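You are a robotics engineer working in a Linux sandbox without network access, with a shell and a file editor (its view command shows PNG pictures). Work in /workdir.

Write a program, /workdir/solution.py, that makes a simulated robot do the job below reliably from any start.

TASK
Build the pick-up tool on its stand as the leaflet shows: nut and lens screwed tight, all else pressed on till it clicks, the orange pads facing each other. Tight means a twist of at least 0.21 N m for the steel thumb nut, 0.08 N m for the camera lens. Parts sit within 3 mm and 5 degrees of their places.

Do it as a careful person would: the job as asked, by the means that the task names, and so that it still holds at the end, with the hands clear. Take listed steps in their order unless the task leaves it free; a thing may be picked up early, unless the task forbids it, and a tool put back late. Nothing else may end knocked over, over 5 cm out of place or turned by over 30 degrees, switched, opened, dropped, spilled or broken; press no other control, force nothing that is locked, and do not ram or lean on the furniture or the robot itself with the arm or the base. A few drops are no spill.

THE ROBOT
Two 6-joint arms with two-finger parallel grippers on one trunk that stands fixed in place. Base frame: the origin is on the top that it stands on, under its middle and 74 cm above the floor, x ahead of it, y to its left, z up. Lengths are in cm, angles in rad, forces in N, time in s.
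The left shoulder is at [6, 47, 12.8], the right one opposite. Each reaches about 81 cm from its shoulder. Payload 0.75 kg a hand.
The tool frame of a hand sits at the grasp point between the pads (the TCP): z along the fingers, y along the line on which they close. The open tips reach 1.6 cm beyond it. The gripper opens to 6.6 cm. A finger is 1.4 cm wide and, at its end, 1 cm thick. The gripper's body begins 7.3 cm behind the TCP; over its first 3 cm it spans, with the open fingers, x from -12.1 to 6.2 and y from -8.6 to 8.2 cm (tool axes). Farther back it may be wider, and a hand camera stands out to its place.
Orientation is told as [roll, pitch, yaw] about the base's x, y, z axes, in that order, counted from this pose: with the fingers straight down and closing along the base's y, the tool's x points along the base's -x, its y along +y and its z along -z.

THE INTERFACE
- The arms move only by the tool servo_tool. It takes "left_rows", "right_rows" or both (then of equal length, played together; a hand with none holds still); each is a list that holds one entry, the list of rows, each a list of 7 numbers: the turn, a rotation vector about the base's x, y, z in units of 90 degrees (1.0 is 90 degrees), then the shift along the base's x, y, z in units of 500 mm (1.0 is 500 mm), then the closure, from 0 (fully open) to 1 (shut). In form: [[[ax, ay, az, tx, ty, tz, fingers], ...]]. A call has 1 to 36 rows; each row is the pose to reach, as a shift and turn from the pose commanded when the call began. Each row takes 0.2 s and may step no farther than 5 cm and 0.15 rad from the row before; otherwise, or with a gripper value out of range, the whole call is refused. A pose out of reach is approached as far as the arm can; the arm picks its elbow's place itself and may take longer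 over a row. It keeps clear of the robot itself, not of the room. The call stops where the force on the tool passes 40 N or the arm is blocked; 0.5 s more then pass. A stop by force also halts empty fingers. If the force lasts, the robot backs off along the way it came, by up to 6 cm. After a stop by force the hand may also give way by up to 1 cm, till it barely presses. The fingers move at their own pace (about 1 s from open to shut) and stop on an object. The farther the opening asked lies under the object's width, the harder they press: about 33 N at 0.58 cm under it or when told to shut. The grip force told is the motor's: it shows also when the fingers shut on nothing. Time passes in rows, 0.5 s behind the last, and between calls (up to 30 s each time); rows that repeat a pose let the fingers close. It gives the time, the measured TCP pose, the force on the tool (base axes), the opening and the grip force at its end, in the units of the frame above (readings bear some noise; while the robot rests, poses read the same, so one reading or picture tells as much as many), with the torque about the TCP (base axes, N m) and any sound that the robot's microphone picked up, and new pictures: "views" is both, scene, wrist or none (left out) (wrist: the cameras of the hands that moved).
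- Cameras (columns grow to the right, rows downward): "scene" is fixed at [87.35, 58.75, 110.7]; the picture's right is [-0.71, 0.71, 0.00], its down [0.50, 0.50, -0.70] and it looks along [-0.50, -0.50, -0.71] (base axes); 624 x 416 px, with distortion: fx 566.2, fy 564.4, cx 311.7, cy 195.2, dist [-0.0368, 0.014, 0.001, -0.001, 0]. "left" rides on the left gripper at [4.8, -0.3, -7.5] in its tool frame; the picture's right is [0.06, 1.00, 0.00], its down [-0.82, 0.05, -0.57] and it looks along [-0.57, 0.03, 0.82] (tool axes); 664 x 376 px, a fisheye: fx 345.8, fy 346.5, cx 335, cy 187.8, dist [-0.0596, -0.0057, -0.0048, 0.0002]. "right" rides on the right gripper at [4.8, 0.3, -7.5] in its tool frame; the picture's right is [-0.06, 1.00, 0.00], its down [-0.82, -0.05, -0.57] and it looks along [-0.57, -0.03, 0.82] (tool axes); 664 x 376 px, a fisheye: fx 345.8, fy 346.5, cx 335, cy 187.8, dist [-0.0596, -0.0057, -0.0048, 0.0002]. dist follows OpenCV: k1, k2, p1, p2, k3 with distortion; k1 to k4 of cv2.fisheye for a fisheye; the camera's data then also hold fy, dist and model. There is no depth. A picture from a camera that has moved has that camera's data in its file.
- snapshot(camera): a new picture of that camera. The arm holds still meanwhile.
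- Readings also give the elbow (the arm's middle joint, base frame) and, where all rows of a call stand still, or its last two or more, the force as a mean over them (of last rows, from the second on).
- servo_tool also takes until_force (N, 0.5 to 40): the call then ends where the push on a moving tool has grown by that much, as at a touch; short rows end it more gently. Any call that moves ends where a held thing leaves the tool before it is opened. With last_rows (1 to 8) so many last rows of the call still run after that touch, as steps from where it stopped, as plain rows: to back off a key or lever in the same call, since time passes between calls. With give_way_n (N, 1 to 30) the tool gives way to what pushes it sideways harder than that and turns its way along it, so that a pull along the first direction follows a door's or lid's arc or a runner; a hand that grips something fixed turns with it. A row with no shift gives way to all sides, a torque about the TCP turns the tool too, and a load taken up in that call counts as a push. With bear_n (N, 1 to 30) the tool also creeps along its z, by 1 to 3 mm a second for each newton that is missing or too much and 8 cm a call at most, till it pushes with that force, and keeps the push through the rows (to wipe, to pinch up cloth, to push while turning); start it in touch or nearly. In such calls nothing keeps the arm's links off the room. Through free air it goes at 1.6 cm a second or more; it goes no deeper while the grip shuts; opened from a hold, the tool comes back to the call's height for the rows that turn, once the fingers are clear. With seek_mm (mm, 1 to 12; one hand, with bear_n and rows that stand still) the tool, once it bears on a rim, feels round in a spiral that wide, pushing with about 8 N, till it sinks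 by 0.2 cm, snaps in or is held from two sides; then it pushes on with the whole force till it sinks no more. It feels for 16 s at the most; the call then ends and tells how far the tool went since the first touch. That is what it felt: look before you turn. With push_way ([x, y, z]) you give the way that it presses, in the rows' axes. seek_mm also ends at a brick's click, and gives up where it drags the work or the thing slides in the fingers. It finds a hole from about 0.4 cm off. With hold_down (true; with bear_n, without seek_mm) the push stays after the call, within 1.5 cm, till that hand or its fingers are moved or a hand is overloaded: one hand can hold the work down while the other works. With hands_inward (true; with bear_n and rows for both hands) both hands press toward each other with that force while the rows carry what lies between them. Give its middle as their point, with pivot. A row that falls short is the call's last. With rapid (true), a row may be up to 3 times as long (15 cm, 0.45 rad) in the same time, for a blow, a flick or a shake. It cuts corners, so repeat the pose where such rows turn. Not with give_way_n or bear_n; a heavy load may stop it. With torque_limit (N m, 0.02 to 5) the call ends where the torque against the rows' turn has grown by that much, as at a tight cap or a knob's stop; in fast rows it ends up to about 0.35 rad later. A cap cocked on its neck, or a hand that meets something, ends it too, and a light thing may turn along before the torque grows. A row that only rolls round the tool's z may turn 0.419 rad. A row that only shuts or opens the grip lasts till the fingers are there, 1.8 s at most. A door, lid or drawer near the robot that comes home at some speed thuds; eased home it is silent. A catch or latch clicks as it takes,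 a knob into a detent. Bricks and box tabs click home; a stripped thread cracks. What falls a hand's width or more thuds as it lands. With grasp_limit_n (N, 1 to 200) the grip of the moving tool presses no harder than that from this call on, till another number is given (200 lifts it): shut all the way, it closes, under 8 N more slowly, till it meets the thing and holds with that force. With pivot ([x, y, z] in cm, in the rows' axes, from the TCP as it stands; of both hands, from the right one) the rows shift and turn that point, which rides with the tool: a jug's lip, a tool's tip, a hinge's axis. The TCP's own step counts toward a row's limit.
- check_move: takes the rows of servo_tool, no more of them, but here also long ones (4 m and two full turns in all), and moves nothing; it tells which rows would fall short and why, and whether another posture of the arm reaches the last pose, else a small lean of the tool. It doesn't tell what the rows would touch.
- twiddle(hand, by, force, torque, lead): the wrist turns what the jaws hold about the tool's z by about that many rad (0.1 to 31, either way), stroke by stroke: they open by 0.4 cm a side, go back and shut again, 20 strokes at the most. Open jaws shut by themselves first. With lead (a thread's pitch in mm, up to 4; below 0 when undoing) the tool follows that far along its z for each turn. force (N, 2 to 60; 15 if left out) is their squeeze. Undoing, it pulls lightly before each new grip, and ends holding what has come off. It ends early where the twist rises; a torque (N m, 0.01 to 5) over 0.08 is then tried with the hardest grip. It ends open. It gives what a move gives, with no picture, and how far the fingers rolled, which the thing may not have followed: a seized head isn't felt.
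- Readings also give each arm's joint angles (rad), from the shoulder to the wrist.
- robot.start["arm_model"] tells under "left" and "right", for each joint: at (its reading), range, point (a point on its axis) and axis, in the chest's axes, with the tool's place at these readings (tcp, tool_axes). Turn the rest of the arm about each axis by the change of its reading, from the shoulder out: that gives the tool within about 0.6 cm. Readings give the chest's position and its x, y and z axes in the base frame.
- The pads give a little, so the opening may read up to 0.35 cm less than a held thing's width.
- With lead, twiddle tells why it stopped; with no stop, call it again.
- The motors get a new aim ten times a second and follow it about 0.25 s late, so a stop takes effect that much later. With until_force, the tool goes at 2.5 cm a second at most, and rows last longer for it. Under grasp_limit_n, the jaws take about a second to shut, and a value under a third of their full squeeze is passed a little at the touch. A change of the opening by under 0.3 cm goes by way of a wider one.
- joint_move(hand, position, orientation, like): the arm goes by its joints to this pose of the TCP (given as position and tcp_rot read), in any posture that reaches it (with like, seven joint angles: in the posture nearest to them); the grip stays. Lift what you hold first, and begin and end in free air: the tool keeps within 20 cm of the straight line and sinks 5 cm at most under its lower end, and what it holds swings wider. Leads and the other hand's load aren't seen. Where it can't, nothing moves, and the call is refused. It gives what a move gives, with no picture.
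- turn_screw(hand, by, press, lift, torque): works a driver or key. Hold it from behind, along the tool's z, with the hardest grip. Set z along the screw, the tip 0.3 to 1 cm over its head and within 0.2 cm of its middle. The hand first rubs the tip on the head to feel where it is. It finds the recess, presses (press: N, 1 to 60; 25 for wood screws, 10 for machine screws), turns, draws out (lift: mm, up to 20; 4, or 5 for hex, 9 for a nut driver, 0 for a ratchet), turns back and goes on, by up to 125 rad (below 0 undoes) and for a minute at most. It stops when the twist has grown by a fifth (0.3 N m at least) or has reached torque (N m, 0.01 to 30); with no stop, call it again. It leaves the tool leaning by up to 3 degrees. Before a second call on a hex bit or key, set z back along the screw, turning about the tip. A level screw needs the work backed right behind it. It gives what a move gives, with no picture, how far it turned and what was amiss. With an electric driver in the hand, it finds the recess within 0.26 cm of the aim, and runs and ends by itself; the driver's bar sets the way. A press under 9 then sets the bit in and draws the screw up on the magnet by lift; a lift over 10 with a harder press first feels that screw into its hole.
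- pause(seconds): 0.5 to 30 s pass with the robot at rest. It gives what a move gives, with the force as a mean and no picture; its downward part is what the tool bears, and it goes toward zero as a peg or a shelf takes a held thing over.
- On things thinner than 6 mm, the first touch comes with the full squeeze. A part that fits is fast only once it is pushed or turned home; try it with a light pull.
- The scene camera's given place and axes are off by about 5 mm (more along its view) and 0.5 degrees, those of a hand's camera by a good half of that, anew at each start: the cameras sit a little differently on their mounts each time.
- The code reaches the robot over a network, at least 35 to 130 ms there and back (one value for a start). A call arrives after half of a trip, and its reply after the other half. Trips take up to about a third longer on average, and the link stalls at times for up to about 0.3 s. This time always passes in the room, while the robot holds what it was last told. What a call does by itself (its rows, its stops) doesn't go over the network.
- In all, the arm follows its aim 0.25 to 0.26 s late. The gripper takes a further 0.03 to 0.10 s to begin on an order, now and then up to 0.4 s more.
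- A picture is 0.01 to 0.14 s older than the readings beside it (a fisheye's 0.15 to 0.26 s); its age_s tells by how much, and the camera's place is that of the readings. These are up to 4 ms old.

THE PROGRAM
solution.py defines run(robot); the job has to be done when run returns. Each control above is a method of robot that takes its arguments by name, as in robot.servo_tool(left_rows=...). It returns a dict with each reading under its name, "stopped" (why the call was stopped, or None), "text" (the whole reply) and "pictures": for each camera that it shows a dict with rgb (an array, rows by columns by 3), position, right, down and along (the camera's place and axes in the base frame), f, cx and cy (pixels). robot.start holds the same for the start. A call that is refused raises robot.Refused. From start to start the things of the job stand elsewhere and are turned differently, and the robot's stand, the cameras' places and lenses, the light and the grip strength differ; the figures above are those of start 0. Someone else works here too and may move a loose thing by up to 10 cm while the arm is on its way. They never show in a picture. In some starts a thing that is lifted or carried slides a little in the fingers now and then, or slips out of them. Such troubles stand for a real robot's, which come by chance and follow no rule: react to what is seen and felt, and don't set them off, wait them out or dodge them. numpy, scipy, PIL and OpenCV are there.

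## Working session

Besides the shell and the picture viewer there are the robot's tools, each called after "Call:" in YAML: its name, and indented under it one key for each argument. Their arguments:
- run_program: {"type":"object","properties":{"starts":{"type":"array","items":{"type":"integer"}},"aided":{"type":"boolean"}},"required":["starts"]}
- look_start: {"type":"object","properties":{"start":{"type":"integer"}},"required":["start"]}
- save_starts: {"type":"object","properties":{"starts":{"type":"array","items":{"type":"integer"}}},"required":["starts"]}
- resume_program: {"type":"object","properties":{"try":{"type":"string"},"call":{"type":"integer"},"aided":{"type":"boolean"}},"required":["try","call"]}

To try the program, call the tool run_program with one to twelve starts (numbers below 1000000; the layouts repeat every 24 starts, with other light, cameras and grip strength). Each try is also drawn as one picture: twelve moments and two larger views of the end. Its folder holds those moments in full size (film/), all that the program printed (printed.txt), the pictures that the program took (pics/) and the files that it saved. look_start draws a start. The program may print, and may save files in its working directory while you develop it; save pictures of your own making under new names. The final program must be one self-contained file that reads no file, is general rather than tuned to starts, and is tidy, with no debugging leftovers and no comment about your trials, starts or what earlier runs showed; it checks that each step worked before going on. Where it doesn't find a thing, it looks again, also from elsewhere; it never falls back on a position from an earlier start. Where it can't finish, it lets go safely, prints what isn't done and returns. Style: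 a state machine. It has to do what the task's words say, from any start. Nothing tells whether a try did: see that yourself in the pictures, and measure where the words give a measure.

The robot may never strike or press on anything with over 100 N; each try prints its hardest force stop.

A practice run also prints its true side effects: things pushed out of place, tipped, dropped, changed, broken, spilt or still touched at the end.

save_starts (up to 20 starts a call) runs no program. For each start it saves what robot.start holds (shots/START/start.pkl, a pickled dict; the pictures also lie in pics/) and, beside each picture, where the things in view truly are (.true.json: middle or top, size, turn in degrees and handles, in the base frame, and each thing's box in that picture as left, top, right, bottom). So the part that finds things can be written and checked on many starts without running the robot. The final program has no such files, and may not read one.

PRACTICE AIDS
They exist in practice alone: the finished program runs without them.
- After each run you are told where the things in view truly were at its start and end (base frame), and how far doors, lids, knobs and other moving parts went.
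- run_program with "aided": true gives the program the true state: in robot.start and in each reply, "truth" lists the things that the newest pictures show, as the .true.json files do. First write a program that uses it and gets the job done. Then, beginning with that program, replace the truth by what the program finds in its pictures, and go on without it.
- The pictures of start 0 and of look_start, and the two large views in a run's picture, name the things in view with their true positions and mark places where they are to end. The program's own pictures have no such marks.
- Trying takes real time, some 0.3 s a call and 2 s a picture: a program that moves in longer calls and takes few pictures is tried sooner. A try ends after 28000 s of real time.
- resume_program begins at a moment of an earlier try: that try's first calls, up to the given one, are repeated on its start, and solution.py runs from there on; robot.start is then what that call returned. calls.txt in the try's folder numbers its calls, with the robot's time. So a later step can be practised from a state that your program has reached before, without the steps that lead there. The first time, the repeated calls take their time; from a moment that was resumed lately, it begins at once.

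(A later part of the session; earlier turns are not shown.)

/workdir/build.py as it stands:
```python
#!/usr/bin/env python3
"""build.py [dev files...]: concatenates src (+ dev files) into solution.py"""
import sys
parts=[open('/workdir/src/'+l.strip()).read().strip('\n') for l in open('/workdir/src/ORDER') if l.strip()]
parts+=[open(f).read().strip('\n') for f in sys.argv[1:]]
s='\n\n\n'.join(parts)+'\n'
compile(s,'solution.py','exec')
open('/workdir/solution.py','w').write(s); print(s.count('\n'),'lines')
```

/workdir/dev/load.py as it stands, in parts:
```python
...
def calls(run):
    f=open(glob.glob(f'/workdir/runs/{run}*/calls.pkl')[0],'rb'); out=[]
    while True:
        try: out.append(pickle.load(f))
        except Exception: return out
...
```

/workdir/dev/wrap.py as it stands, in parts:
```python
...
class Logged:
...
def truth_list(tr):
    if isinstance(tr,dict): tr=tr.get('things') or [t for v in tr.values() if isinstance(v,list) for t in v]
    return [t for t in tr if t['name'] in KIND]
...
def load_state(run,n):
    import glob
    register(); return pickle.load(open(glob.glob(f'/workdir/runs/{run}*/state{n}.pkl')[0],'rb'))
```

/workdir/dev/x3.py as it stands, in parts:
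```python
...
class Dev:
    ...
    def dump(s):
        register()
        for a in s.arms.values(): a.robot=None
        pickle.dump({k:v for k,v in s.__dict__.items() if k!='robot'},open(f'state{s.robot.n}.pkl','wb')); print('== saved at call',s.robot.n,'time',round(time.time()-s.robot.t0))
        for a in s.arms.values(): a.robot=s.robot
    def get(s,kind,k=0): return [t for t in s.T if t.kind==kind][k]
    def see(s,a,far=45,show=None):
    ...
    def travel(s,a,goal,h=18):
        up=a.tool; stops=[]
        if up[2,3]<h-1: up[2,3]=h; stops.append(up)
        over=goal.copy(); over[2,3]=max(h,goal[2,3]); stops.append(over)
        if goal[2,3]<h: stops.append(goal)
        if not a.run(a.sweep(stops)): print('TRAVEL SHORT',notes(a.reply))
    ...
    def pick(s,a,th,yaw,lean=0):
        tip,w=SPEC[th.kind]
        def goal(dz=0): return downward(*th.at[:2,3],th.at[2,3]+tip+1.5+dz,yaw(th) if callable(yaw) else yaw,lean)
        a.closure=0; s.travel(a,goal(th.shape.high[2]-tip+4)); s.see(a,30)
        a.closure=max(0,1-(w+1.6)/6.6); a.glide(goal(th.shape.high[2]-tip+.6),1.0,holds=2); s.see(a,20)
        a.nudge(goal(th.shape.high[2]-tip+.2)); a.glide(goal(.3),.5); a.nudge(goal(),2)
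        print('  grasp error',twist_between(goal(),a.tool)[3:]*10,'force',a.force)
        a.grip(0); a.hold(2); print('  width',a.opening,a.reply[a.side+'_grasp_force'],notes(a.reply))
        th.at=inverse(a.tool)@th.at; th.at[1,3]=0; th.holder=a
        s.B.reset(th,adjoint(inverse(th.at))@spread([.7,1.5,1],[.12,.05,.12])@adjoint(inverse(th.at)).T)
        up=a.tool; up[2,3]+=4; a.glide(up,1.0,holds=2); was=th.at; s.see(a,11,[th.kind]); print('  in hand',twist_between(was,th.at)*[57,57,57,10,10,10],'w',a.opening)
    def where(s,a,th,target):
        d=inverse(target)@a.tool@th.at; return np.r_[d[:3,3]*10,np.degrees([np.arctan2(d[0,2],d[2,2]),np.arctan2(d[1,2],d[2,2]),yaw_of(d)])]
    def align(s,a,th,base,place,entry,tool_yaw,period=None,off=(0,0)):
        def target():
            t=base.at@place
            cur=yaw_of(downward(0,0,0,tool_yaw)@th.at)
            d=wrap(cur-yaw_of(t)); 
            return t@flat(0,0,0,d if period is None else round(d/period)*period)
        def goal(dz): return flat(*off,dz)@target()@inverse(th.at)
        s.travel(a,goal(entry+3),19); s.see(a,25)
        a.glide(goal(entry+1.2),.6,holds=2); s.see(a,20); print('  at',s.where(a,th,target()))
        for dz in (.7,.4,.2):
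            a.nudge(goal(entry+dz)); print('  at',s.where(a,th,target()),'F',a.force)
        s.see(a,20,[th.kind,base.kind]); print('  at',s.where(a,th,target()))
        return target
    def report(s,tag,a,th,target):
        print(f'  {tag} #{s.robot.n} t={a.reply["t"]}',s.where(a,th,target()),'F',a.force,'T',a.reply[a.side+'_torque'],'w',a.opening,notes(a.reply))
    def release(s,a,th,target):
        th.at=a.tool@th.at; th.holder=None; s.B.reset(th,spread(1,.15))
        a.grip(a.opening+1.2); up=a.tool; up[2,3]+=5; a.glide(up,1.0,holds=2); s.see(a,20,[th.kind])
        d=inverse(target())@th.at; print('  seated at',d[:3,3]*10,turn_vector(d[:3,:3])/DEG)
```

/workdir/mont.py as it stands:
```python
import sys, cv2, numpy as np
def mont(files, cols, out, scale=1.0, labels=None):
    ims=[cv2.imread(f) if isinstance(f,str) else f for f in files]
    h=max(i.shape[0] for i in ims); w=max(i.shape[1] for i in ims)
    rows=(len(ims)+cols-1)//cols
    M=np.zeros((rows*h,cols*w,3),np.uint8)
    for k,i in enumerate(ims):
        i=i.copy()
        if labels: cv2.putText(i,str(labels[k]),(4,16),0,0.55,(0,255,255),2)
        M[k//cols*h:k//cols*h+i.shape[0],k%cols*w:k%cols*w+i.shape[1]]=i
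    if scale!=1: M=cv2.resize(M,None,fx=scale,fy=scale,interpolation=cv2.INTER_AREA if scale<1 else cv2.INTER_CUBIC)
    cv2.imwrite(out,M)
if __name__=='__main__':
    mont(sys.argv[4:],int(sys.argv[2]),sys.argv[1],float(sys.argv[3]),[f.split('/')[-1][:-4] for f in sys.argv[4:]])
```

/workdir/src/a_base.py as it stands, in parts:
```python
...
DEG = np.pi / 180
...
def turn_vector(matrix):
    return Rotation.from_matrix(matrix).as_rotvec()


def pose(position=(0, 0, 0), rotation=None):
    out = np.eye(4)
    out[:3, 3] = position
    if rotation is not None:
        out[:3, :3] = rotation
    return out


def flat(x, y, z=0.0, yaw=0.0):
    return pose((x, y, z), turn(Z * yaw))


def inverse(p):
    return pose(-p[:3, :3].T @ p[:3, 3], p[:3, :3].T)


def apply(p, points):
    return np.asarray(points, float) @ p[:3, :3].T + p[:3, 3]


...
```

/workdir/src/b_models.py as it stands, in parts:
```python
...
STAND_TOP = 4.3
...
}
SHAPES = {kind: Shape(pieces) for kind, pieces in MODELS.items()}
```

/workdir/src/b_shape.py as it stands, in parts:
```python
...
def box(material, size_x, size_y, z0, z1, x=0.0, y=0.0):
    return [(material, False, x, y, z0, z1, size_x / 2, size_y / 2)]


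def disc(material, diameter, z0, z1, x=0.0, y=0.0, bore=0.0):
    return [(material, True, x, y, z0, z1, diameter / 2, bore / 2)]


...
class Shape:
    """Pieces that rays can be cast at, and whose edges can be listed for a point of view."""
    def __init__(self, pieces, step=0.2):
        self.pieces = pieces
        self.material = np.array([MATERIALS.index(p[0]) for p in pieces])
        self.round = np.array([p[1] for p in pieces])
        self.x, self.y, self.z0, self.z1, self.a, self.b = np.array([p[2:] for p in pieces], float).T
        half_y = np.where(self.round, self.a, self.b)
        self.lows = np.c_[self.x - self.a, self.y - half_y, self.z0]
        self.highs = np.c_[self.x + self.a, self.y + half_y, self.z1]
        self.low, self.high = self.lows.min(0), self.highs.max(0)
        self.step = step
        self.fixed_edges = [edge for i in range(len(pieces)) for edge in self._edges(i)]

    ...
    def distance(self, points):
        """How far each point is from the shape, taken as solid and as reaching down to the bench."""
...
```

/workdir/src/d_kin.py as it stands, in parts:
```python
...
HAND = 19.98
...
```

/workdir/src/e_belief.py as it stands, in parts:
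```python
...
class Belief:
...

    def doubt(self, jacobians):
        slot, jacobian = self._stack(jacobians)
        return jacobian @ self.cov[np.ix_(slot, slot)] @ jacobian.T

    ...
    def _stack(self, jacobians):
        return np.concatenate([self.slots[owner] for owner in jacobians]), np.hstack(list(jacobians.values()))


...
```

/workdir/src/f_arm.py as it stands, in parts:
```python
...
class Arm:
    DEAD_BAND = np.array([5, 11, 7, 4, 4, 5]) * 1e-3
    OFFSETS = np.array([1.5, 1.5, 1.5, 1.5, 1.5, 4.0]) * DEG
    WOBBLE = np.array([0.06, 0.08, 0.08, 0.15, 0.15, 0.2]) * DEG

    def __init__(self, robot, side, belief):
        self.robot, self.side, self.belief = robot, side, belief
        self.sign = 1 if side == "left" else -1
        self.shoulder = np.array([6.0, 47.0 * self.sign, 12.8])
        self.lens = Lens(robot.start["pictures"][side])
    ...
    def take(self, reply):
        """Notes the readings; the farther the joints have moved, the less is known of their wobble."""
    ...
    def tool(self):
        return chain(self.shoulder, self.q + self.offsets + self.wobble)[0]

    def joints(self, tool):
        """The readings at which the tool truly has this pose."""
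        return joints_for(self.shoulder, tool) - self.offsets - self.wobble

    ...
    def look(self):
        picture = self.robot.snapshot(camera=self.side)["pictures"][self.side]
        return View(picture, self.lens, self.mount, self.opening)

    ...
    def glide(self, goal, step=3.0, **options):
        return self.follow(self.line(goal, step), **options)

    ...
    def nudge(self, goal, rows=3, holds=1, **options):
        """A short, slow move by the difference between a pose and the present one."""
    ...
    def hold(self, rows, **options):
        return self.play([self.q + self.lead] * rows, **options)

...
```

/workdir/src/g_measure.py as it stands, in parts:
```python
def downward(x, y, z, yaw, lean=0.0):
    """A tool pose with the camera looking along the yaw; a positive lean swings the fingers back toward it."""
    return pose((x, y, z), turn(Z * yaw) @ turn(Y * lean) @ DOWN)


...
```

Call:
run_program:
  starts: [2]

```text
start 2: the program ran to its end; ended at 122 s after 148 calls; force stops 0; side effects: none; picture: runs/013_start2/film.png
truly, at the start (base frame, cm): adapter plate middle [4.2, 18.1, 1.2], turned -98.0 degrees; steel thumb nut middle [34.8, -1.5, 1.0], turned 118.0 degrees; red air coupling middle [36.9, -11.4, 1.3], turned 116.0 degrees; blue air coupling middle [27.9, 16.1, 1.3], turned 130.0 degrees; black camera middle [41.3, 19.1, 2.5], turned -55.0 degrees; camera lens middle [27.8, 5.3, 1.8], turned -47.0 degrees; ring light middle [16.6, 23.7, 0.8], turned -102.0 degrees; white diffuser middle [19.2, 13.9, 0.6], turned -22.0 degrees; gripper body middle [1.0, -15.8, 2.0], turned 166.0 degrees; vacuum block middle [24.9, -1.9, 3.1], turned 93.0 degrees; gripper finger middle [25.2, -39.0,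 2.2], turned 92.0 degrees; suction cup middle [9.3, -34.0, 1.0], turned -90.0 degrees; gripper finger middle [12.2, -22.7, 2.2], turned -109.0 degrees; suction cup middle [36.0, -40.1, 1.0], turned 149.0 degrees; leaflet middle [50.8, -7.9, 13.3], turned -88.0 degrees; finger rest middle [14.2, -31.0, 0.7], turned -90.0 degrees
truly, at the end (base frame, cm): adapter plate middle [4.2, 18.1, 1.2], turned -98.0 degrees; steel thumb nut middle [34.8, -1.5, 1.0], turned 118.0 degrees; red air coupling middle [36.9, -11.4, 1.3], turned 116.0 degrees; blue air coupling middle [27.9, 16.1, 1.3], turned 130.0 degrees; black camera middle [41.3, 19.1, 2.5], turned -55.0 degrees; camera lens middle [27.8, 5.3, 1.8], turned -47.0 degrees; ring light middle [16.6, 23.7, 0.8], turned -102.0 degrees; white diffuser middle [19.2, 13.9, 0.6], turned -22.0 degrees; gripper body middle [1.0, -15.8, 2.0], turned 166.0 degrees; vacuum block middle [24.9, -1.9, 3.1], turned 93.0 degrees; gripper finger middle [25.2, -39.0, 2.2], turned 92.0 degrees; suction cup middle [9.3, -34.0, 1.0], turned -90.0 degrees; gripper finger middle [12.2, -22.7, 2.2], turned -109.0 degrees; suction cup middle [36.0, -40.1, 1.0], turned 149.0 degrees; finger rest middle [14.2, -31.0, 0.7], turned -90.0 degrees; leaflet middle [50.8, -7.9, 13.3], turned -88.0 degrees
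15 x 0.2 -4.400000000000084
15 x 0.3 -4.500000000000028
joint 4 step 2
[[  0   2  -0  -0  -0   0   0   0   0   0   0  -1   0   0   1   0   0  -0  -1]
 [  0  -1   1  -1   1   0   0   0  -0   0   0   2  -0  -1  -2   0   0  -0   1]
 [  0  -0  -0   5  -0   0   9  -3  -0  -0  -0  -5  -0  -6  -0   0   0  -3   3]
 [ -1   0  -1  -0  -0  -1   3  -1  -0   1  -0  -1   2   2   3   0   0  -0  -1]
 [  0  -0   0   2   0   2   1   0  -0  -0   0  -1  -0   1  -0   0   0  -0   0]]
joint 5 step 2
[[  0  -0   0   1  -0  -1   1  -0  -0   1   1   0  -1   0   0   1  -0   0  -1]
 [  0   0   0  -2   1   1  -0   1   0  -1  -1   0   0   0  -0  -1   1  -1   2]
 [  0  -0   0   0  -0   0  -0   0  -0  -0   0  -0   0  -0   0   0  -0  -0  -0]
 [ -0  -0   0   7   3  -2  -1   1  -0   2  -4  -0  -5  -0  -3   2  -2   0  -5]
 [  0  -0   0   1  -1   0  -0   0  -0  -0   0   0   0   0   0   0  -0  -0   0]]
joint 6 step 2
[[ -0  -0   0   1  -0   0   0  -0  -1   0   1   0   0  -0  -1   1  -0   0   0]
 [  1   1  -1  -1  -0  -1  -1   0   1  -1  -2   0  -1  -0   1  -2   0   0   0]
 [ -0  -0   0   0   0   0  -0   0  -0  -0   0   0  -0  -0  -0   0  -0   0   0]
 [ -1  -0   2  13   0   0   0  -1  -1   0   0   0   0  -2  -2   3  -0   0   0]
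 [  0   0   0   2  -0  -0  -0   4   0  -0   1   0  -0  -5  -1  -0  -2   0   0]]
joint 3 step 3
[[ -1  -0   1  -0   0  -1   1  -0  -1   1  -0  -0   1  -0  -0   1  -2   2  -1]
 [  2   7   0   1   3   2   1   1   1  -1  -5  -0  -2  -2  -0  -4   3  -8  -0]
 [  0  -0  -0   0  -0   0  -0  -0  -0  -0   0  -0   0   1   0   0  -1   0   0]
 [ -5  -5   8  -2  -4   1   1  -1   4   0   2  -9   6  -3  -2   5  -6   4  -3]
 [  1   0  -0   0   0   0   0  -0  -1  -0   0  -0   0  -1  -0   0   0   0   0]]
joint 2 step 4
[[  1   2   2   4   3   5   3   1  -1  -0   0   0   1  -3  -1  -7  -2  -7  -0]
 [ -1  -0   1   1  -1   0   1  -1   1   0  -2  -1  -1  -0   1   1  -0  -0  -0]
 [ -0  -0  -0  -4   2   4  -0  -0  -0  -0   0  -0   0  -2  -0   0   0   0   0]
 [  6  -1  -3   1   2   1  -3   2   9  -2  -4   3   4  -6  -0  -5   1  -2  -3]
 [  0   0   0  -1   2  -1   0   0  -0  -0  -0  -0   0   1  -0   0  -0   1   0]]
joint 1 step 2
[[  0   0  -1   2   3   0   3   0  -0   0  -0  -0  -1   0  -4  -0  -2  -2  -0]
 [ -0  -0   0   0   0   0  -0   0  -0   0  -0  -0  -0  -0   0  -0  -0   0   0]
 [ -2  -0   4   6   1   0   0   0  -2  -3  -1   1  -0  -0   1  -0  -0  -3   2]
 [  0   0   1  -0  -0   0  -1   0  -0   1  -0  -0  -0   0   0  -0  -1   1   2]]
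```

```bash
cd /workdir; head -24 runs/013_start2/printed.txt
```

```text
15 x 0.2 -4.400000000000084
15 x 0.3 -4.500000000000028
joint 4 step 2
[[  0   2  -0  -0  -0   0   0   0   0   0   0  -1   0   0   1   0   0  -0  -1]
 [  0  -1   1  -1   1   0   0   0  -0   0   0   2  -0  -1  -2   0   0  -0   1]
 [  0  -0  -0   5  -0   0   9  -3  -0  -0  -0  -5  -0  -6  -0   0   0  -3   3]
 [ -1   0  -1  -0  -0  -1   3  -1  -0   1  -0  -1   2   2   3   0   0  -0  -1]
 [  0  -0   0   2   0   2   1   0  -0  -0   0  -1  -0   1  -0   0   0  -0   0]]
joint 5 step 2
[[  0  -0   0   1  -0  -1   1  -0  -0   1   1   0  -1   0   0   1  -0   0  -1]
 [  0   0   0  -2   1   1  -0   1   0  -1  -1   0   0   0  -0  -1   1  -1   2]
 [  0  -0   0   0  -0   0  -0   0  -0  -0   0  -0   0  -0   0   0  -0  -0  -0]
 [ -0  -0   0   7   3  -2  -1   1  -0   2  -4  -0  -5  -0  -3   2  -2   0  -5]
 [  0  -0   0   1  -1   0  -0   0  -0  -0   0   0   0   0   0   0  -0  -0   0]]
joint 6 step 2
[[ -0  -0   0   1  -0   0   0  -0  -1   0   1   0   0  -0  -1   1  -0   0   0]
 [  1   1  -1  -1  -0  -1  -1   0   1  -1  -2   0  -1  -0   1  -2   0   0   0]
 [ -0  -0   0   0   0   0  -0   0  -0  -0   0   0  -0  -0  -0   0  -0   0   0]
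 [ -1  -0   2  13   0   0   0  -1  -1   0   0   0   0  -2  -2   3  -0   0   0]
 [  0   0   0   2  -0  -0  -0   4   0  -0   1   0  -0  -5  -1  -0  -2   0   0]]
joint 3 step 3
[[ -1  -0   1  -0   0  -1   1  -0  -1   1  -0  -0   1  -0  -0   1  -2   2  -1]
 [  2   7   0   1   3   2   1   1   1  -1  -5  -0  -2  -2  -0  -4   3  -8  -0]
 [  0  -0  -0   0  -0   0  -0  -0  -0  -0   0  -0   0   1   0   0  -1   0   0]
```

```bash
cd /workdir
python3 - <<'E'
s=open('dev/x3.py').read()
s=s.replace("""        for dz in (.7,.4,.2):
            a.nudge(goal(entry+dz)); print('  at',s.where(a,th,target()),'F',a.force)""","""        a.glide(goal(entry+.35),.12); print('  at',s.where(a,th,target()),'F',a.force)""")
s=s.replace("a.nudge(goal(th.shape.high[2]-tip+.2)); a.glide(goal(.3),.5); a.nudge(goal(),2)","a.glide(goal(),.3)")
open('dev/x3.py','w').write(s)
s=open('src/f_arm.py').read()
s=s.replace("np.array([5, 11, 7, 4, 4, 5])","np.array([5, 10, 4.5, 3, 2.5, 5])")
open('src/f_arm.py','w').write(s)
E
cat > dev/x3a.py <<'E'
def run(robot):
    robot=Logged(robot,43); s=Dev(robot,load_state('011',43))
    a=s.arms['left']; th=s.get('plate'); st=s.get('stand'); tg=lambda: st.at@flat(0,0,STAND_TOP)
    for f in (18,24,30):
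        a.hold(8,bear_n=f); s.report(f'bear{f}',a,th,tg)
    s.see(a,20,['plate']); s.report('seen',a,th,tg)
    s.release(a,th,tg); s.dump()
    s.travel(a,downward(13,0,14,-70*DEG),14); s.see(a); s.travel(a,downward(16,-5,13,-150*DEG),13); s.see(a,45,['plate'])
    d=inverse(tg())@th.at; print('  seated at',d[:3,3]*10,turn_vector(d[:3,:3])/DEG)
    nut=s.get('nut'); s.pick(a,nut,-100*DEG); s.dump()
    tg=s.align(a,nut,th,flat(0,0,2.4),1.26,-90*DEG); s.dump()
    for i in range(3): a.hold(5,bear_n=6); s.report('bear6',a,nut,tg)
    s.see(a,20,['nut']); s.report('seen',a,nut,tg); s.dump()
E
./build.py dev/wrap.py dev/x3.py dev/x3a.py
```

```text
868 lines
```

Call:
resume_program:
  try: "011_start2"
  call: 43
  aided: true

```text
start 2: the program crashed; ended at 105 s after 23 calls; force stops 0; side effects: tool nut is still touched; picture: runs/014_start2/film.png
truly, at the start (base frame, cm): adapter plate middle [4.2, 18.1, 1.2], turned -98.0 degrees; steel thumb nut middle [34.8, -1.5, 1.0], turned 118.0 degrees; red air coupling middle [36.9, -11.4, 1.3], turned 116.0 degrees; blue air coupling middle [27.9, 16.1, 1.3], turned 130.0 degrees; black camera middle [41.3, 19.1, 2.5], turned -55.0 degrees; camera lens middle [27.8, 5.3, 1.8], turned -47.0 degrees; ring light middle [16.6, 23.7, 0.8], turned -102.0 degrees; white diffuser middle [19.2, 13.9, 0.6], turned -22.0 degrees; gripper body middle [1.0, -15.8, 2.0], turned 166.0 degrees; vacuum block middle [24.9, -1.9, 3.1], turned 93.0 degrees; gripper finger middle [25.2, -39.0, 2.2], turned 92.0 degrees; suction cup middle [9.3, -34.0, 1.0], turned -90.0 degrees; gripper finger middle [12.2, -22.7, 2.2], turned -109.0 degrees; suction cup middle [36.0, -40.1, 1.0], turned 149.0 degrees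; leaflet middle [50.8, -7.9, 13.3], turned -88.0 degrees; finger rest middle [14.2, -31.0, 0.7], turned -90.0 degrees
truly, at the end (base frame, cm): adapter plate middle [12.6, -6.1, 5.5], turned -88.0 degrees; steel thumb nut middle [34.8, -1.2, 13.6], turned 120.0 degrees; red air coupling middle [36.9, -11.4, 1.3], turned 116.0 degrees; blue air coupling middle [27.9, 16.1, 1.3], turned 130.0 degrees; black camera middle [41.3, 19.1, 2.5], turned -55.0 degrees; camera lens middle [27.8, 5.3, 1.8], turned -47.0 degrees; ring light middle [16.6, 23.7, 0.8], turned -102.0 degrees; white diffuser middle [19.2, 13.9, 0.6], turned -22.0 degrees; gripper body middle [1.0, -15.8, 2.0], turned 166.0 degrees; vacuum block middle [24.9, -1.9, 3.1], turned 93.0 degrees; gripper finger middle [25.2, -39.0, 2.2], turned 92.0 degrees; suction cup middle [9.3, -34.0, 1.0], turned -90.0 degrees; gripper finger middle [12.2, -22.7, 2.2], turned -109.0 degrees; suction cup middle [36.0, -40.1, 1.0], turned 149.0 degrees; leaflet middle [50.8, -7.9, 13.3], turned -88.0 degrees; finger rest middle [14.2, -31.0, 0.7], turned -90.0 degrees
0], -89.0, 1, [4.5, 7.4])]
  seen #47 t=79.6 [ 0.6  -0.64  5.65 -1.78 -0.15  0.7 ] F [-0.6  3.4 29.3] T [0.56, -0.63, 0.26] w 3.78 
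  see 50 stan:0.56 plat:0.70
  truth [('adapter plate', [12.6, -6.1, 5.5], -88.0, 0, [4.3, 6.7])]
  seated at [ 0.76 -0.73  1.79] [ 0.06 -0.22  1.58]
== saved at call 50 time 15
  see 52 stan:0.49 plat:0.75 rest:0.48 vacu:0.40 fing:0.53 lens:0.53 nut:0.09
  see 54 stan:0.45 plat:0.64 grip:0.53
  truth [('adapter plate', [12.6, -6.1, 5.5], -88.0, 0, [4.3, 6.7])]
  seated at [ 0.65 -0.59  1.01] [ 0.1  -0.13  1.54]
TRAVEL SHORT left hand out of reach, approached as far as the arm can: row 9 (row 9: the arm is stretched; short by 2.5 cm and 0.105 rad)
  see 56 plat:0.68 vacu:0.74 nut:0.80 red :0.26
  see 58 lens:0.56 nut:0.05 red :0.84
  grasp error [-0.73  0.45 -0.54] force [-8.3 12.3  0.8]
  width 2.66 32.9 
  see 63 nut:0.77
  truth [('steel thumb nut', [34.8, -1.3, 4.3], 120.0, 1, [3.4, 5.3])]
  in hand [ 0.03  0.17 -0.   -0.52  0.4   0.76] w 2.66
== saved at call 63 time 38
TRAVEL SHORT left hand out of reach, approached as far as the arm can: row 3 (row 3: the arm is stretched; short by 1.1 cm and 0.0 rad)
  see 65 nut:0.82 vacu:0.72
Traceback (most recent call last):
  File "solution.py", line 866, in run
    tg=s.align(a,nut,th,flat(0,0,2.4),1.26,-90*DEG); s.dump()
  File "solution.py", line 844, in align
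    a.glide(goal(entry+1.2),.6,holds=2); s.see(a,20); print('  at',s.where(a,th,target()))
    ~~~~~~~^^^^^^^^^^^^^^^^^^^^^^^^^^^^
  File "solution.py", line 633, in glide
    return self.follow(self.line(goal, step), **options)
           ~~~~~~~~~~~^^^^^^^^^^^^^^^^^^^^^^^^^^^^^^^^^^
  File "solution.py", line 620, in follow
    done = self.play(commands, **options)
  File "solution.py", line 610, in play
    reply = self.take(self.robot.servo_tool(**self.rows(path), views="none", **options))
                      ~~~~~~~~~~~~~~~~~~~~~^^^^^^^^^^^^^^^^^^^^^^^^^^^^^^^^^^^^^^^^^^^^
  File "solution.py", line 756, in call
    r=getattr(s._r,name)(**kw); s._rec(name,kw,r)
Refused: the rows must be a list of 1 to 36 entries
```

```bash
cd /workdir; head -8 runs/014_start2/printed.txt; head -5 runs/014_start2/calls.txt; wc -l runs/014_start2/calls.txt; cd dev; python3 - <<'E'
from load import *
ims=[r['pictures']['left']['rgb'][::-1,::-1,::-1] for run in('011','014') for n,name,kw,r in calls(run) if name=='snapshot' and n in(38,43,47,50,58,63)]
mont(ims,3,'/workdir/v/a.png',0.9)
E
```

```text
  bear18 #44 t=75.2 [ 0.46 -0.61  5.59 -1.11 -0.08  0.41] F [ 0.6 -3.4 18.3] T [0.33, -0.44, 0.08] w 3.78 
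  bear24 #45 t=77.4 [ 0.59 -0.6   5.49 -1.51 -0.1   0.62] F [ 0.1  2.2 22.4] T [0.44, -0.57, 0.17] w 3.78 
  bear30 #46 t=79.6 [ 0.69 -0.47  5.39 -1.8  -0.19  0.67] F [-0.6  3.4 29.3] T [0.56, -0.63, 0.26] w 3.78 
  see 47 plat:0.64 stan:0.43 vacu:0.75
  truth [('adapter plate', [12.6, -6.0, 6.0], -89.0, 1, [4.5, 7.4])]
  seen #47 t=79.6 [ 0.6  -0.64  5.65 -1.78 -0.15  0.7 ] F [-0.6  3.4 29.3] T [0.56, -0.63, 0.26] w 3.78 
  see 50 stan:0.56 plat:0.70
  truth [('adapter plate', [12.6, -6.1, 5.5], -88.0, 0, [4.3, 6.7])]
1 3.3 s servo_tool
2 6.9 s servo_tool
3 7.0 s snapshot
4 11.7 s servo_tool
5 11.8 s snapshot
65 runs/014_start2/calls.txt
```

View /workdir/v/a.png

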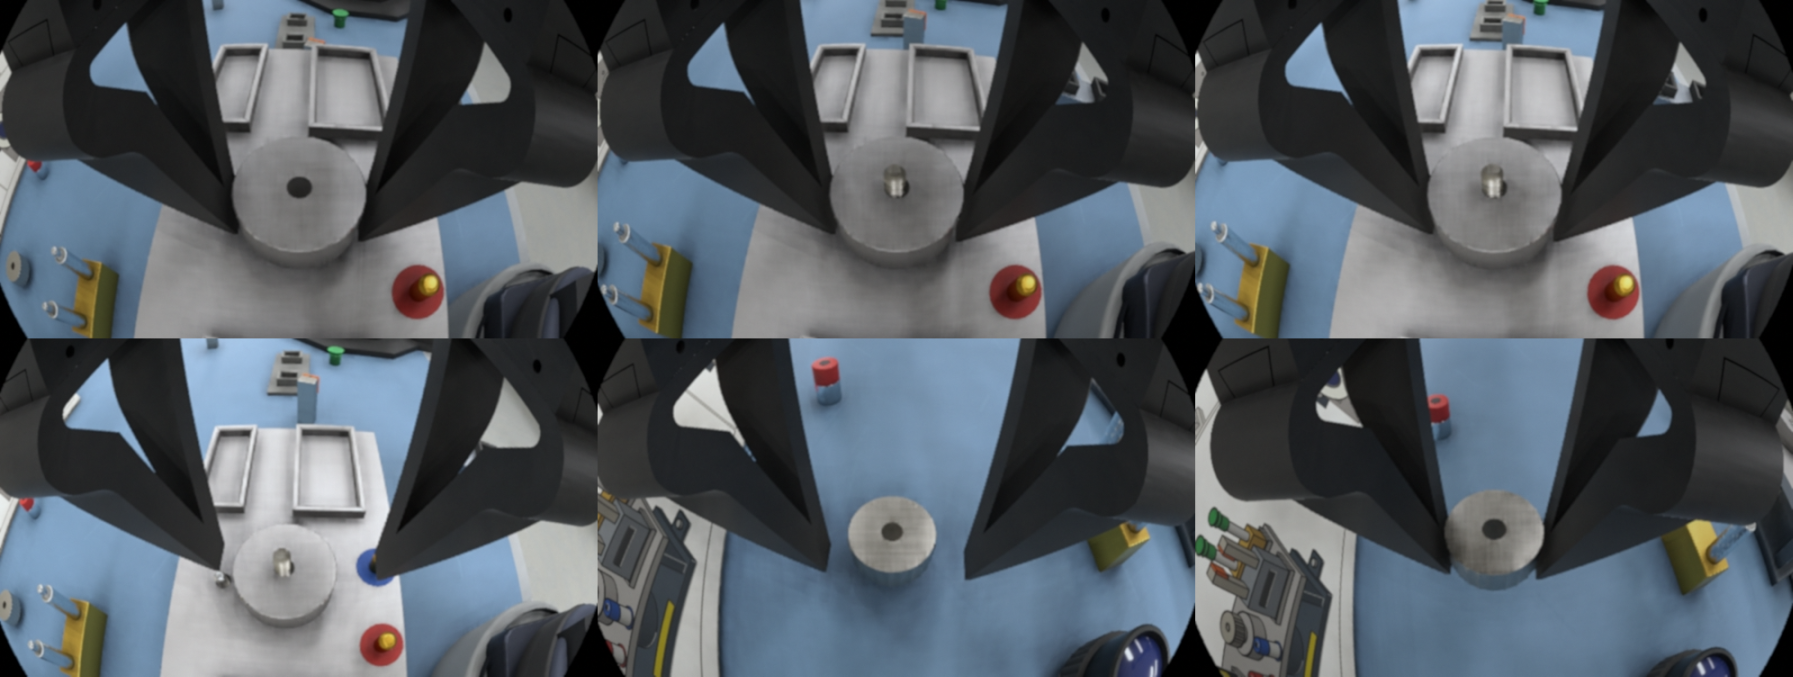

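```bash
cd /workdir
python3 - <<'E'
s=open('src/e_belief.py').read()
s=s.replace('''    def doubt(self, jacobians):''','''    def derive(self, owner, jacobians, noise):
        """Makes an owner's errors those that follow from others', plus some of its own."""
        slot, jacobian = self._stack(jacobians)
        own = self.slots[owner]
        cross = jacobian @ self.cov[slot]
        inner = cross[:, slot] @ jacobian.T + noise
        self.cov[own], self.cov[:, own] = cross, cross.T
        self.cov[np.ix_(own, own)] = inner

    def doubt(self, jacobians):''')
open('src/e_belief.py','w').write(s)
s=open('src/b_models.py').read()
s=s.replace('''
}
SHAPES =''','''
    "leaflet": [piece for k in range(9) for piece in box("white", 42, 1.5, 0, 3 * k + 2, 0, 1.5 * k + 0.75)],
    "pole": disc("alu", 11.5, 0, 4.5) + disc("black", 9.5, 4.5, 12) + disc("slate", 6, 12, 90),
    "arm base": disc("black", 20, 0, 1.5) + disc("black", 14, 1.5, 17),
}
SHAPES =''')
open('src/b_models.py','w').write(s)
E
cat > src/h_plan.py <<'E'
# ----------------------------------------------------------------------------------------
# Room for the hand, reach, and the choice of grips
# ----------------------------------------------------------------------------------------

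TIP = 1.6
JOINT_LOW = np.array([-2.95, -1.75, 0.25, -2.9, 0.2, -2.9])
JOINT_HIGH = np.array([2.95, 1.18, 3.05, 2.9, 2.14, 2.9])


def jaw_points(opening):
    points = []
    for z in (TIP, 0.9, 0.0, -1.2, -2.4, -3.6, -4.8, -6.0):
        up = TIP - z
        thickness = max(1.0, 0.3 + 0.33 * up) if z > -3.6 else 3.4
        xs = np.linspace(min(-0.7, -0.1 - 0.17 * up), 0.9 + (0.24 if z > -3.6 else 0.32) * up, 4)
        points += [(x, side * (opening / 2 + y), z) for x in xs for y in np.linspace(0, thickness, 3) for side in (-1, 1)]
    return np.array(points)


BODY_POINTS = np.array([(x, y, z) for z in (-7.3, -11.0) for x in np.linspace(-12.1, 6.2, 9)
                        for y in np.linspace(-8.6, 8.6, 9) if abs(y) < 3.5 or abs(x) < 4]
                       + [(x, y, z) for z in (-15, -20) for x in (-3.5, 3.5) for y in (-3.5, 3.5)])


def room(points, things):
    """The least distance between the points and the things."""
    least = 9.0
    middle = (points.min(0) + points.max(0))[:2] / 2
    radius = np.linalg.norm(points[:, :2] - middle, axis=1).max()
    for thing in things:
        shape, at = thing.footprint()
        if np.linalg.norm(at[:2, 3] - middle) < radius + shape.radius + 3:
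            least = min(least, shape.distance(apply(inverse(at), points)).min())
    return least


def strain(arm, tool):
    """A cost for the joints' nearness to their ends; infinite beyond them."""
    q = arm.joints(tool)
    margin = np.minimum(q - JOINT_LOW, JOINT_HIGH - q)
    if margin.min() < 0:
        return np.inf
    return np.maximum(0, 1 - margin / (0.3, 0.1, 0.6, 0.3, 0.15, 0.8)) ** 2 @ (1, 1, 3, 1, 1, 1)


def hand_cost(arm, tool, opening, things):
    """A cost for a pose of the hand among the things; infinite where it cannot be."""
    cost = strain(arm, tool)
    if cost == np.inf:
        return cost
    body = apply(tool, BODY_POINTS)
    jaw_room = room(apply(tool, jaw_points(opening)), things)
    body_room = min(room(body, things), body[:, 2].min())
    if jaw_room < 0.05 or body_room < 0.3:
        return np.inf
    return cost + 6 * max(0, 1 - jaw_room / 0.9) ** 2 + 4 * max(0, 1 - body_room / 3) ** 2


def within_reach(arm, tool):
    """The pose, drawn toward the shoulder if the arm would be stretched there."""
    wrist = tool[:3, 3] - tool[:3, 2] * HAND - arm.shoulder
    allowed = np.sqrt(max(59.2 ** 2 - wrist[2] ** 2, 1.0))
    return flat(*wrist[:2] * min(0, allowed / np.hypot(*wrist[:2]) - 1)) @ tool
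E
echo h_plan.py >> src/ORDER
python3 - <<'E'
s=open('/workdir/src/b_shape.py').read()
s=s.replace("        self.step = step\n","        self.radius = np.hypot(*np.maximum(-self.low, self.high)[:2])\n        self.step = step\n")
open('/workdir/src/b_shape.py','w').write(s)
s=open('/workdir/src/e_belief.py').read()
s+='''
    def footprint(self):
        """An upright shape that encloses the thing, and its pose."""
        if self.at[2, 2] > 0.95:
            return self.shape, self.at
        axis = self.at[:2, 2] if self.at[2, 2] > -0.9 else self.at[:2, 0]
        level = flat(*self.at[:2, 3], 0, np.arctan2(axis[1], axis[0]))
        corners = apply(inverse(level) @ self.at, self.shape.corners)
        low, high = corners.min(0), corners.max(0)
        return Shape(box("black", *(high - low)[:2], 0, high[2], *(high + low)[:2] / 2), 9), level
'''
open('/workdir/src/e_belief.py','w').write(s)
s=open('/workdir/src/b_shape.py').read()
s=s.replace("        self.step = step\n","        self.corners = np.stack(np.meshgrid(*np.c_[self.low, self.high]), -1).reshape(-1, 3)\n        self.step = step\n")
open('/workdir/src/b_shape.py','w').write(s)
s=open('/workdir/dev/x3.py').read()
s=s.replace("""        if up[2,3]<h-1: up[2,3]=h; stops.append(up)
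        over=goal.copy(); over[2,3]=max(h,goal[2,3]); stops.append(over)""","""        if up[2,3]<h-1: up[2,3]=h; stops.append(within_reach(a,up))
        over=goal.copy(); over[2,3]=max(h,goal[2,3]); stops.append(within_reach(a,over))""").replace("stops.append(goal)","stops.append(within_reach(a,goal))")
open('/workdir/dev/x3.py','w').write(s)
E
cat > dev/x3a.py <<'E'
def run(robot):
    robot=Logged(robot,63); s=Dev(robot,load_state('014',63))
    a=s.arms['left']; th=s.get('plate'); nut=s.get('nut')
    tg=s.align(a,nut,th,flat(0,0,2.4),1.26,-90*DEG); s.dump()
    for i in range(3): a.hold(5,bear_n=6); s.report('bear6',a,nut,tg)
    s.see(a,20,['nut']); s.report('seen',a,nut,tg); s.dump()
    for i in range(3):
        a.take(robot.twiddle(hand='left',by=12,force=15,torque=.26,lead=1.0)); s.report('twiddle',a,nut,tg); print(a.q)
        v=a.look(); print([t for t in truth_list(robot.truth) if 'nut' in t['name']])
E
./build.py dev/wrap.py dev/x3.py dev/x3a.py
```

```text
953 lines
```

Call:
resume_program:
  try: "014_start2"
  call: 63
  aided: true

```text
start 2: the program ran to its end; ended at 192 s after 16 calls; force stops 0; side effects: tool nut is still touched; picture: runs/015_start2/film.png
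truly, at the start (base frame, cm): adapter plate middle [4.2, 18.1, 1.2], turned -98.0 degrees; steel thumb nut middle [34.8, -1.5, 1.0], turned 118.0 degrees; red air coupling middle [36.9, -11.4, 1.3], turned 116.0 degrees; blue air coupling middle [27.9, 16.1, 1.3], turned 130.0 degrees; black camera middle [41.3, 19.1, 2.5], turned -55.0 degrees; camera lens middle [27.8, 5.3, 1.8], turned -47.0 degrees; ring light middle [16.6, 23.7, 0.8], turned -102.0 degrees; white diffuser middle [19.2, 13.9, 0.6], turned -22.0 degrees; gripper body middle [1.0, -15.8, 2.0], turned 166.0 degrees; vacuum block middle [24.9, -1.9, 3.1], turned 93.0 degrees; gripper finger middle [25.2, -39.0, 2.2], turned 92.0 degrees; suction cup middle [9.3, -34.0, 1.0], turned -90.0 degrees; gripper finger middle [12.2, -22.7, 2.2], turned -109.0 degrees; suction cup middle [36.0, -40.1, 1.0], turned 149.0 degrees; leaflet middle [50.8, -7.9, 13.3], turned -88.0 degrees; finger rest middle [14.2, -31.0, 0.7], turned -90.0 degrees
truly, at the end (base frame, cm): adapter plate middle [12.6, -6.0, 5.5], turned -88.0 degrees; steel thumb nut middle [12.7, -6.0, 8.2], turned -7.0 degrees; red air coupling middle [36.9, -11.4, 1.3], turned 116.0 degrees; blue air coupling middle [27.9, 16.1, 1.3], turned 130.0 degrees; black camera middle [41.3, 19.1, 2.5], turned -55.0 degrees; camera lens middle [27.8, 5.3, 1.8], turned -47.0 degrees; ring light middle [16.6, 23.7, 0.8], turned -102.0 degrees; white diffuser middle [19.2, 13.9, 0.6], turned -22.0 degrees; gripper body middle [1.0, -15.8, 2.0], turned 166.0 degrees; vacuum block middle [24.9, -1.9, 3.1], turned 93.0 degrees; gripper finger middle [25.2, -39.0, 2.2], turned 92.0 degrees; suction cup middle [9.3, -34.0, 1.0], turned -90.0 degrees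; gripper finger middle [12.2, -22.7, 2.2], turned -109.0 degrees; suction cup middle [36.0, -40.1, 1.0], turned 149.0 degrees; finger rest middle [14.2, -31.0, 0.7], turned -90.0 degrees; leaflet middle [50.8, -7.9, 13.3], turned -88.0 degrees
  see 65 nut:0.07 stan:0.58 plat:0.72 vacu:0.70
  see 67 nut:0.09 stan:0.59 plat:0.71
  at [-1.63 -2.94 26.13 -0.09 -0.    0.4 ]
  at [-0.03 -1.84 16.71 -0.15 -0.24 -0.04] F [  2.9 -17.8   1.1]
  see 69 nut:0.06 stan:0.48 plat:0.67
  truth [('adapter plate', [12.6, -6.0, 5.5], -88.0, 0, [4.3, 6.7]), ('steel thumb nut', [12.8, -5.7, 9.2], 132.0, 1, [8.2, 10.2])]
  at [-0.16 -1.5  17.   -0.12 -0.34 -0.  ]
== saved at call 69 time 17
  bear6 #70 t=113.2 [-0.08 -1.49 13.5   0.65 -0.85 -0.05] F [  2.8 -12.5   8.5] T [0.19, 0.13, 0.09] w 2.65 
  bear6 #71 t=114.8 [-0.25 -1.42 13.52  0.89 -0.85 -0.06] F [  2.2 -11.7   9.2] T [0.17, 0.05, 0.14] w 2.65 
  bear6 #72 t=116.3 [-0.43 -1.26 13.42  0.98 -0.93 -0.06] F [  2.  -11.9   9.9] T [0.13, 0.08, 0.11] w 2.65 
  see 73 nut:0.02 stan:0.54 plat:0.67
  truth [('steel thumb nut', [12.7, -5.7, 8.8], 132.0, 1, [7.9, 9.8])]
  seen #73 t=116.3 [-0.32 -1.12 13.13  0.93 -0.92 -0.1 ] F [  2.  -11.9   9.9] T [0.13, 0.08, 0.11] w 2.65 
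== saved at call 73 time 26
  twiddle #74 t=145.1 [  -0.01   -0.95    6.7     1.28    1.21 -162.55] F [-0.4  7.7  0.4] T [-0.23, 0.14, 0.18] w 2.73 fingers rolled: 2.496 | strokes: 5 | stopped: the arm has no room for the strokes
[-1.44  0.66  1.03  0.    1.46  3.06]
[{'name': 'steel thumb nut', 'centre': [12.7, -6.0, 8.2], 'size': [2.8, 2.8, 1.9], 'yaw': -7.0, 'tilt': 0, 'foot_top_z': [7.3, 9.2]}]
  twiddle #76 t=168.6 [   0.2    -1.27    6.64    1.56    1.97 -163.03] F [ 0.9 -2.9  2.5] T [0.07, 0.31, 0.06] w 2.73 fingers rolled: 0.052 | strokes: 3 | stopped: the arm has no room for the strokes
[-1.44  0.66  1.03  0.02  1.47  3.06]
[{'name': 'steel thumb nut', 'centre': [12.7, -6.0, 8.2], 'size': [2.8, 2.8, 1.9], 'yaw': -7.0, 'tilt': 0, 'foot_top_z': [7.3, 9.2]}]
  twiddle #78 t=191.8 [   0.24   -1.4     6.68    1.85    2.52 -163.29] F [ 0.8 -4.3  1.4] T [0.02, 0.12, 0.09] w 2.74 fingers rolled: 0.052 | strokes: 3 | stopped: the arm has no room for the strokes
[-1.45  0.66  1.03  0.03  1.47  3.06]
[{'name': 'steel thumb nut', 'centre': [12.7, -6.0, 8.2], 'size': [2.8, 2.8, 1.9], 'yaw': -7.0, 'tilt': 0, 'foot_top_z': [7.3, 9.2]}]
```

```bash
cd /workdir/dev; python3 - <<'E'
from load import *
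C=calls('015')
ims=[r['pictures']['left']['rgb'][::-1,::-1,::-1] for n,name,kw,r in C if name=='snapshot' and n in(65,69,73,75)]
fs=sorted(glob.glob('/workdir/runs/015_start2/film/*'));print(fs)
ims+=[cv2.imread(fs[k]) for k in (7,-1)]
mont(ims,3,'/workdir/v/a.png',0.9)
print(C[11][3]['text'])
E
```

```text
['/workdir/runs/015_start2/film/00_73s.png', '/workdir/runs/015_start2/film/01_80s.png', '/workdir/runs/015_start2/film/02_86s.png', '/workdir/runs/015_start2/film/03_93s.png', '/workdir/runs/015_start2/film/04_99s.png', '/workdir/runs/015_start2/film/05_106s.png', '/workdir/runs/015_start2/film/06_106s.png', '/workdir/runs/015_start2/film/07_113s.png', '/workdir/runs/015_start2/film/08_145s.png', '/workdir/runs/015_start2/film/09_169s.png', '/workdir/runs/015_start2/film/10_192s.png', '/workdir/runs/015_start2/film/11_192s.png']
t: 145.1
left_position: [13.02, -5.17, 9.21]
left_tcp_rot: [-0.005, -0.014, 1.789]
left_wrist_force: [-0.4, 7.7, 0.4]
left_torque: [-0.23, 0.14, 0.18]
left_gripper_width: 2.73
left_grasp_force: 12.9
left_joint angles: [1.438, 0.661, 0.0, 1.03, -0.003, 1.464, -3.056]
left_elbow: [9.49, 24.18, 32.63]
right_position: [28.43, -39.77, 22.45]
right_tcp_rot: [-0.016, -0.032, 0.0]
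right_wrist_force: [-0.2, -1.1, 0.2]
right_torque: [0.0, 0.0, 0.03]
right_gripper_width: 6.62
right_grasp_force: 0.1
right_joint angles: [0.332, -0.424, 0.0, 2.0, -0.024, 1.541, 0.332]
right_elbow: [-0.65, -49.41, 42.41]
chest position: [0.02, -0.01, 12.79]
chest axes: [[1.0, 0.0, 0.0], [0.0, 1.0, 0.0], [0.0, 0.0, 1.0]]
fingers rolled: 2.496
strokes: 5
stopped: the arm has no room for the strokes
```

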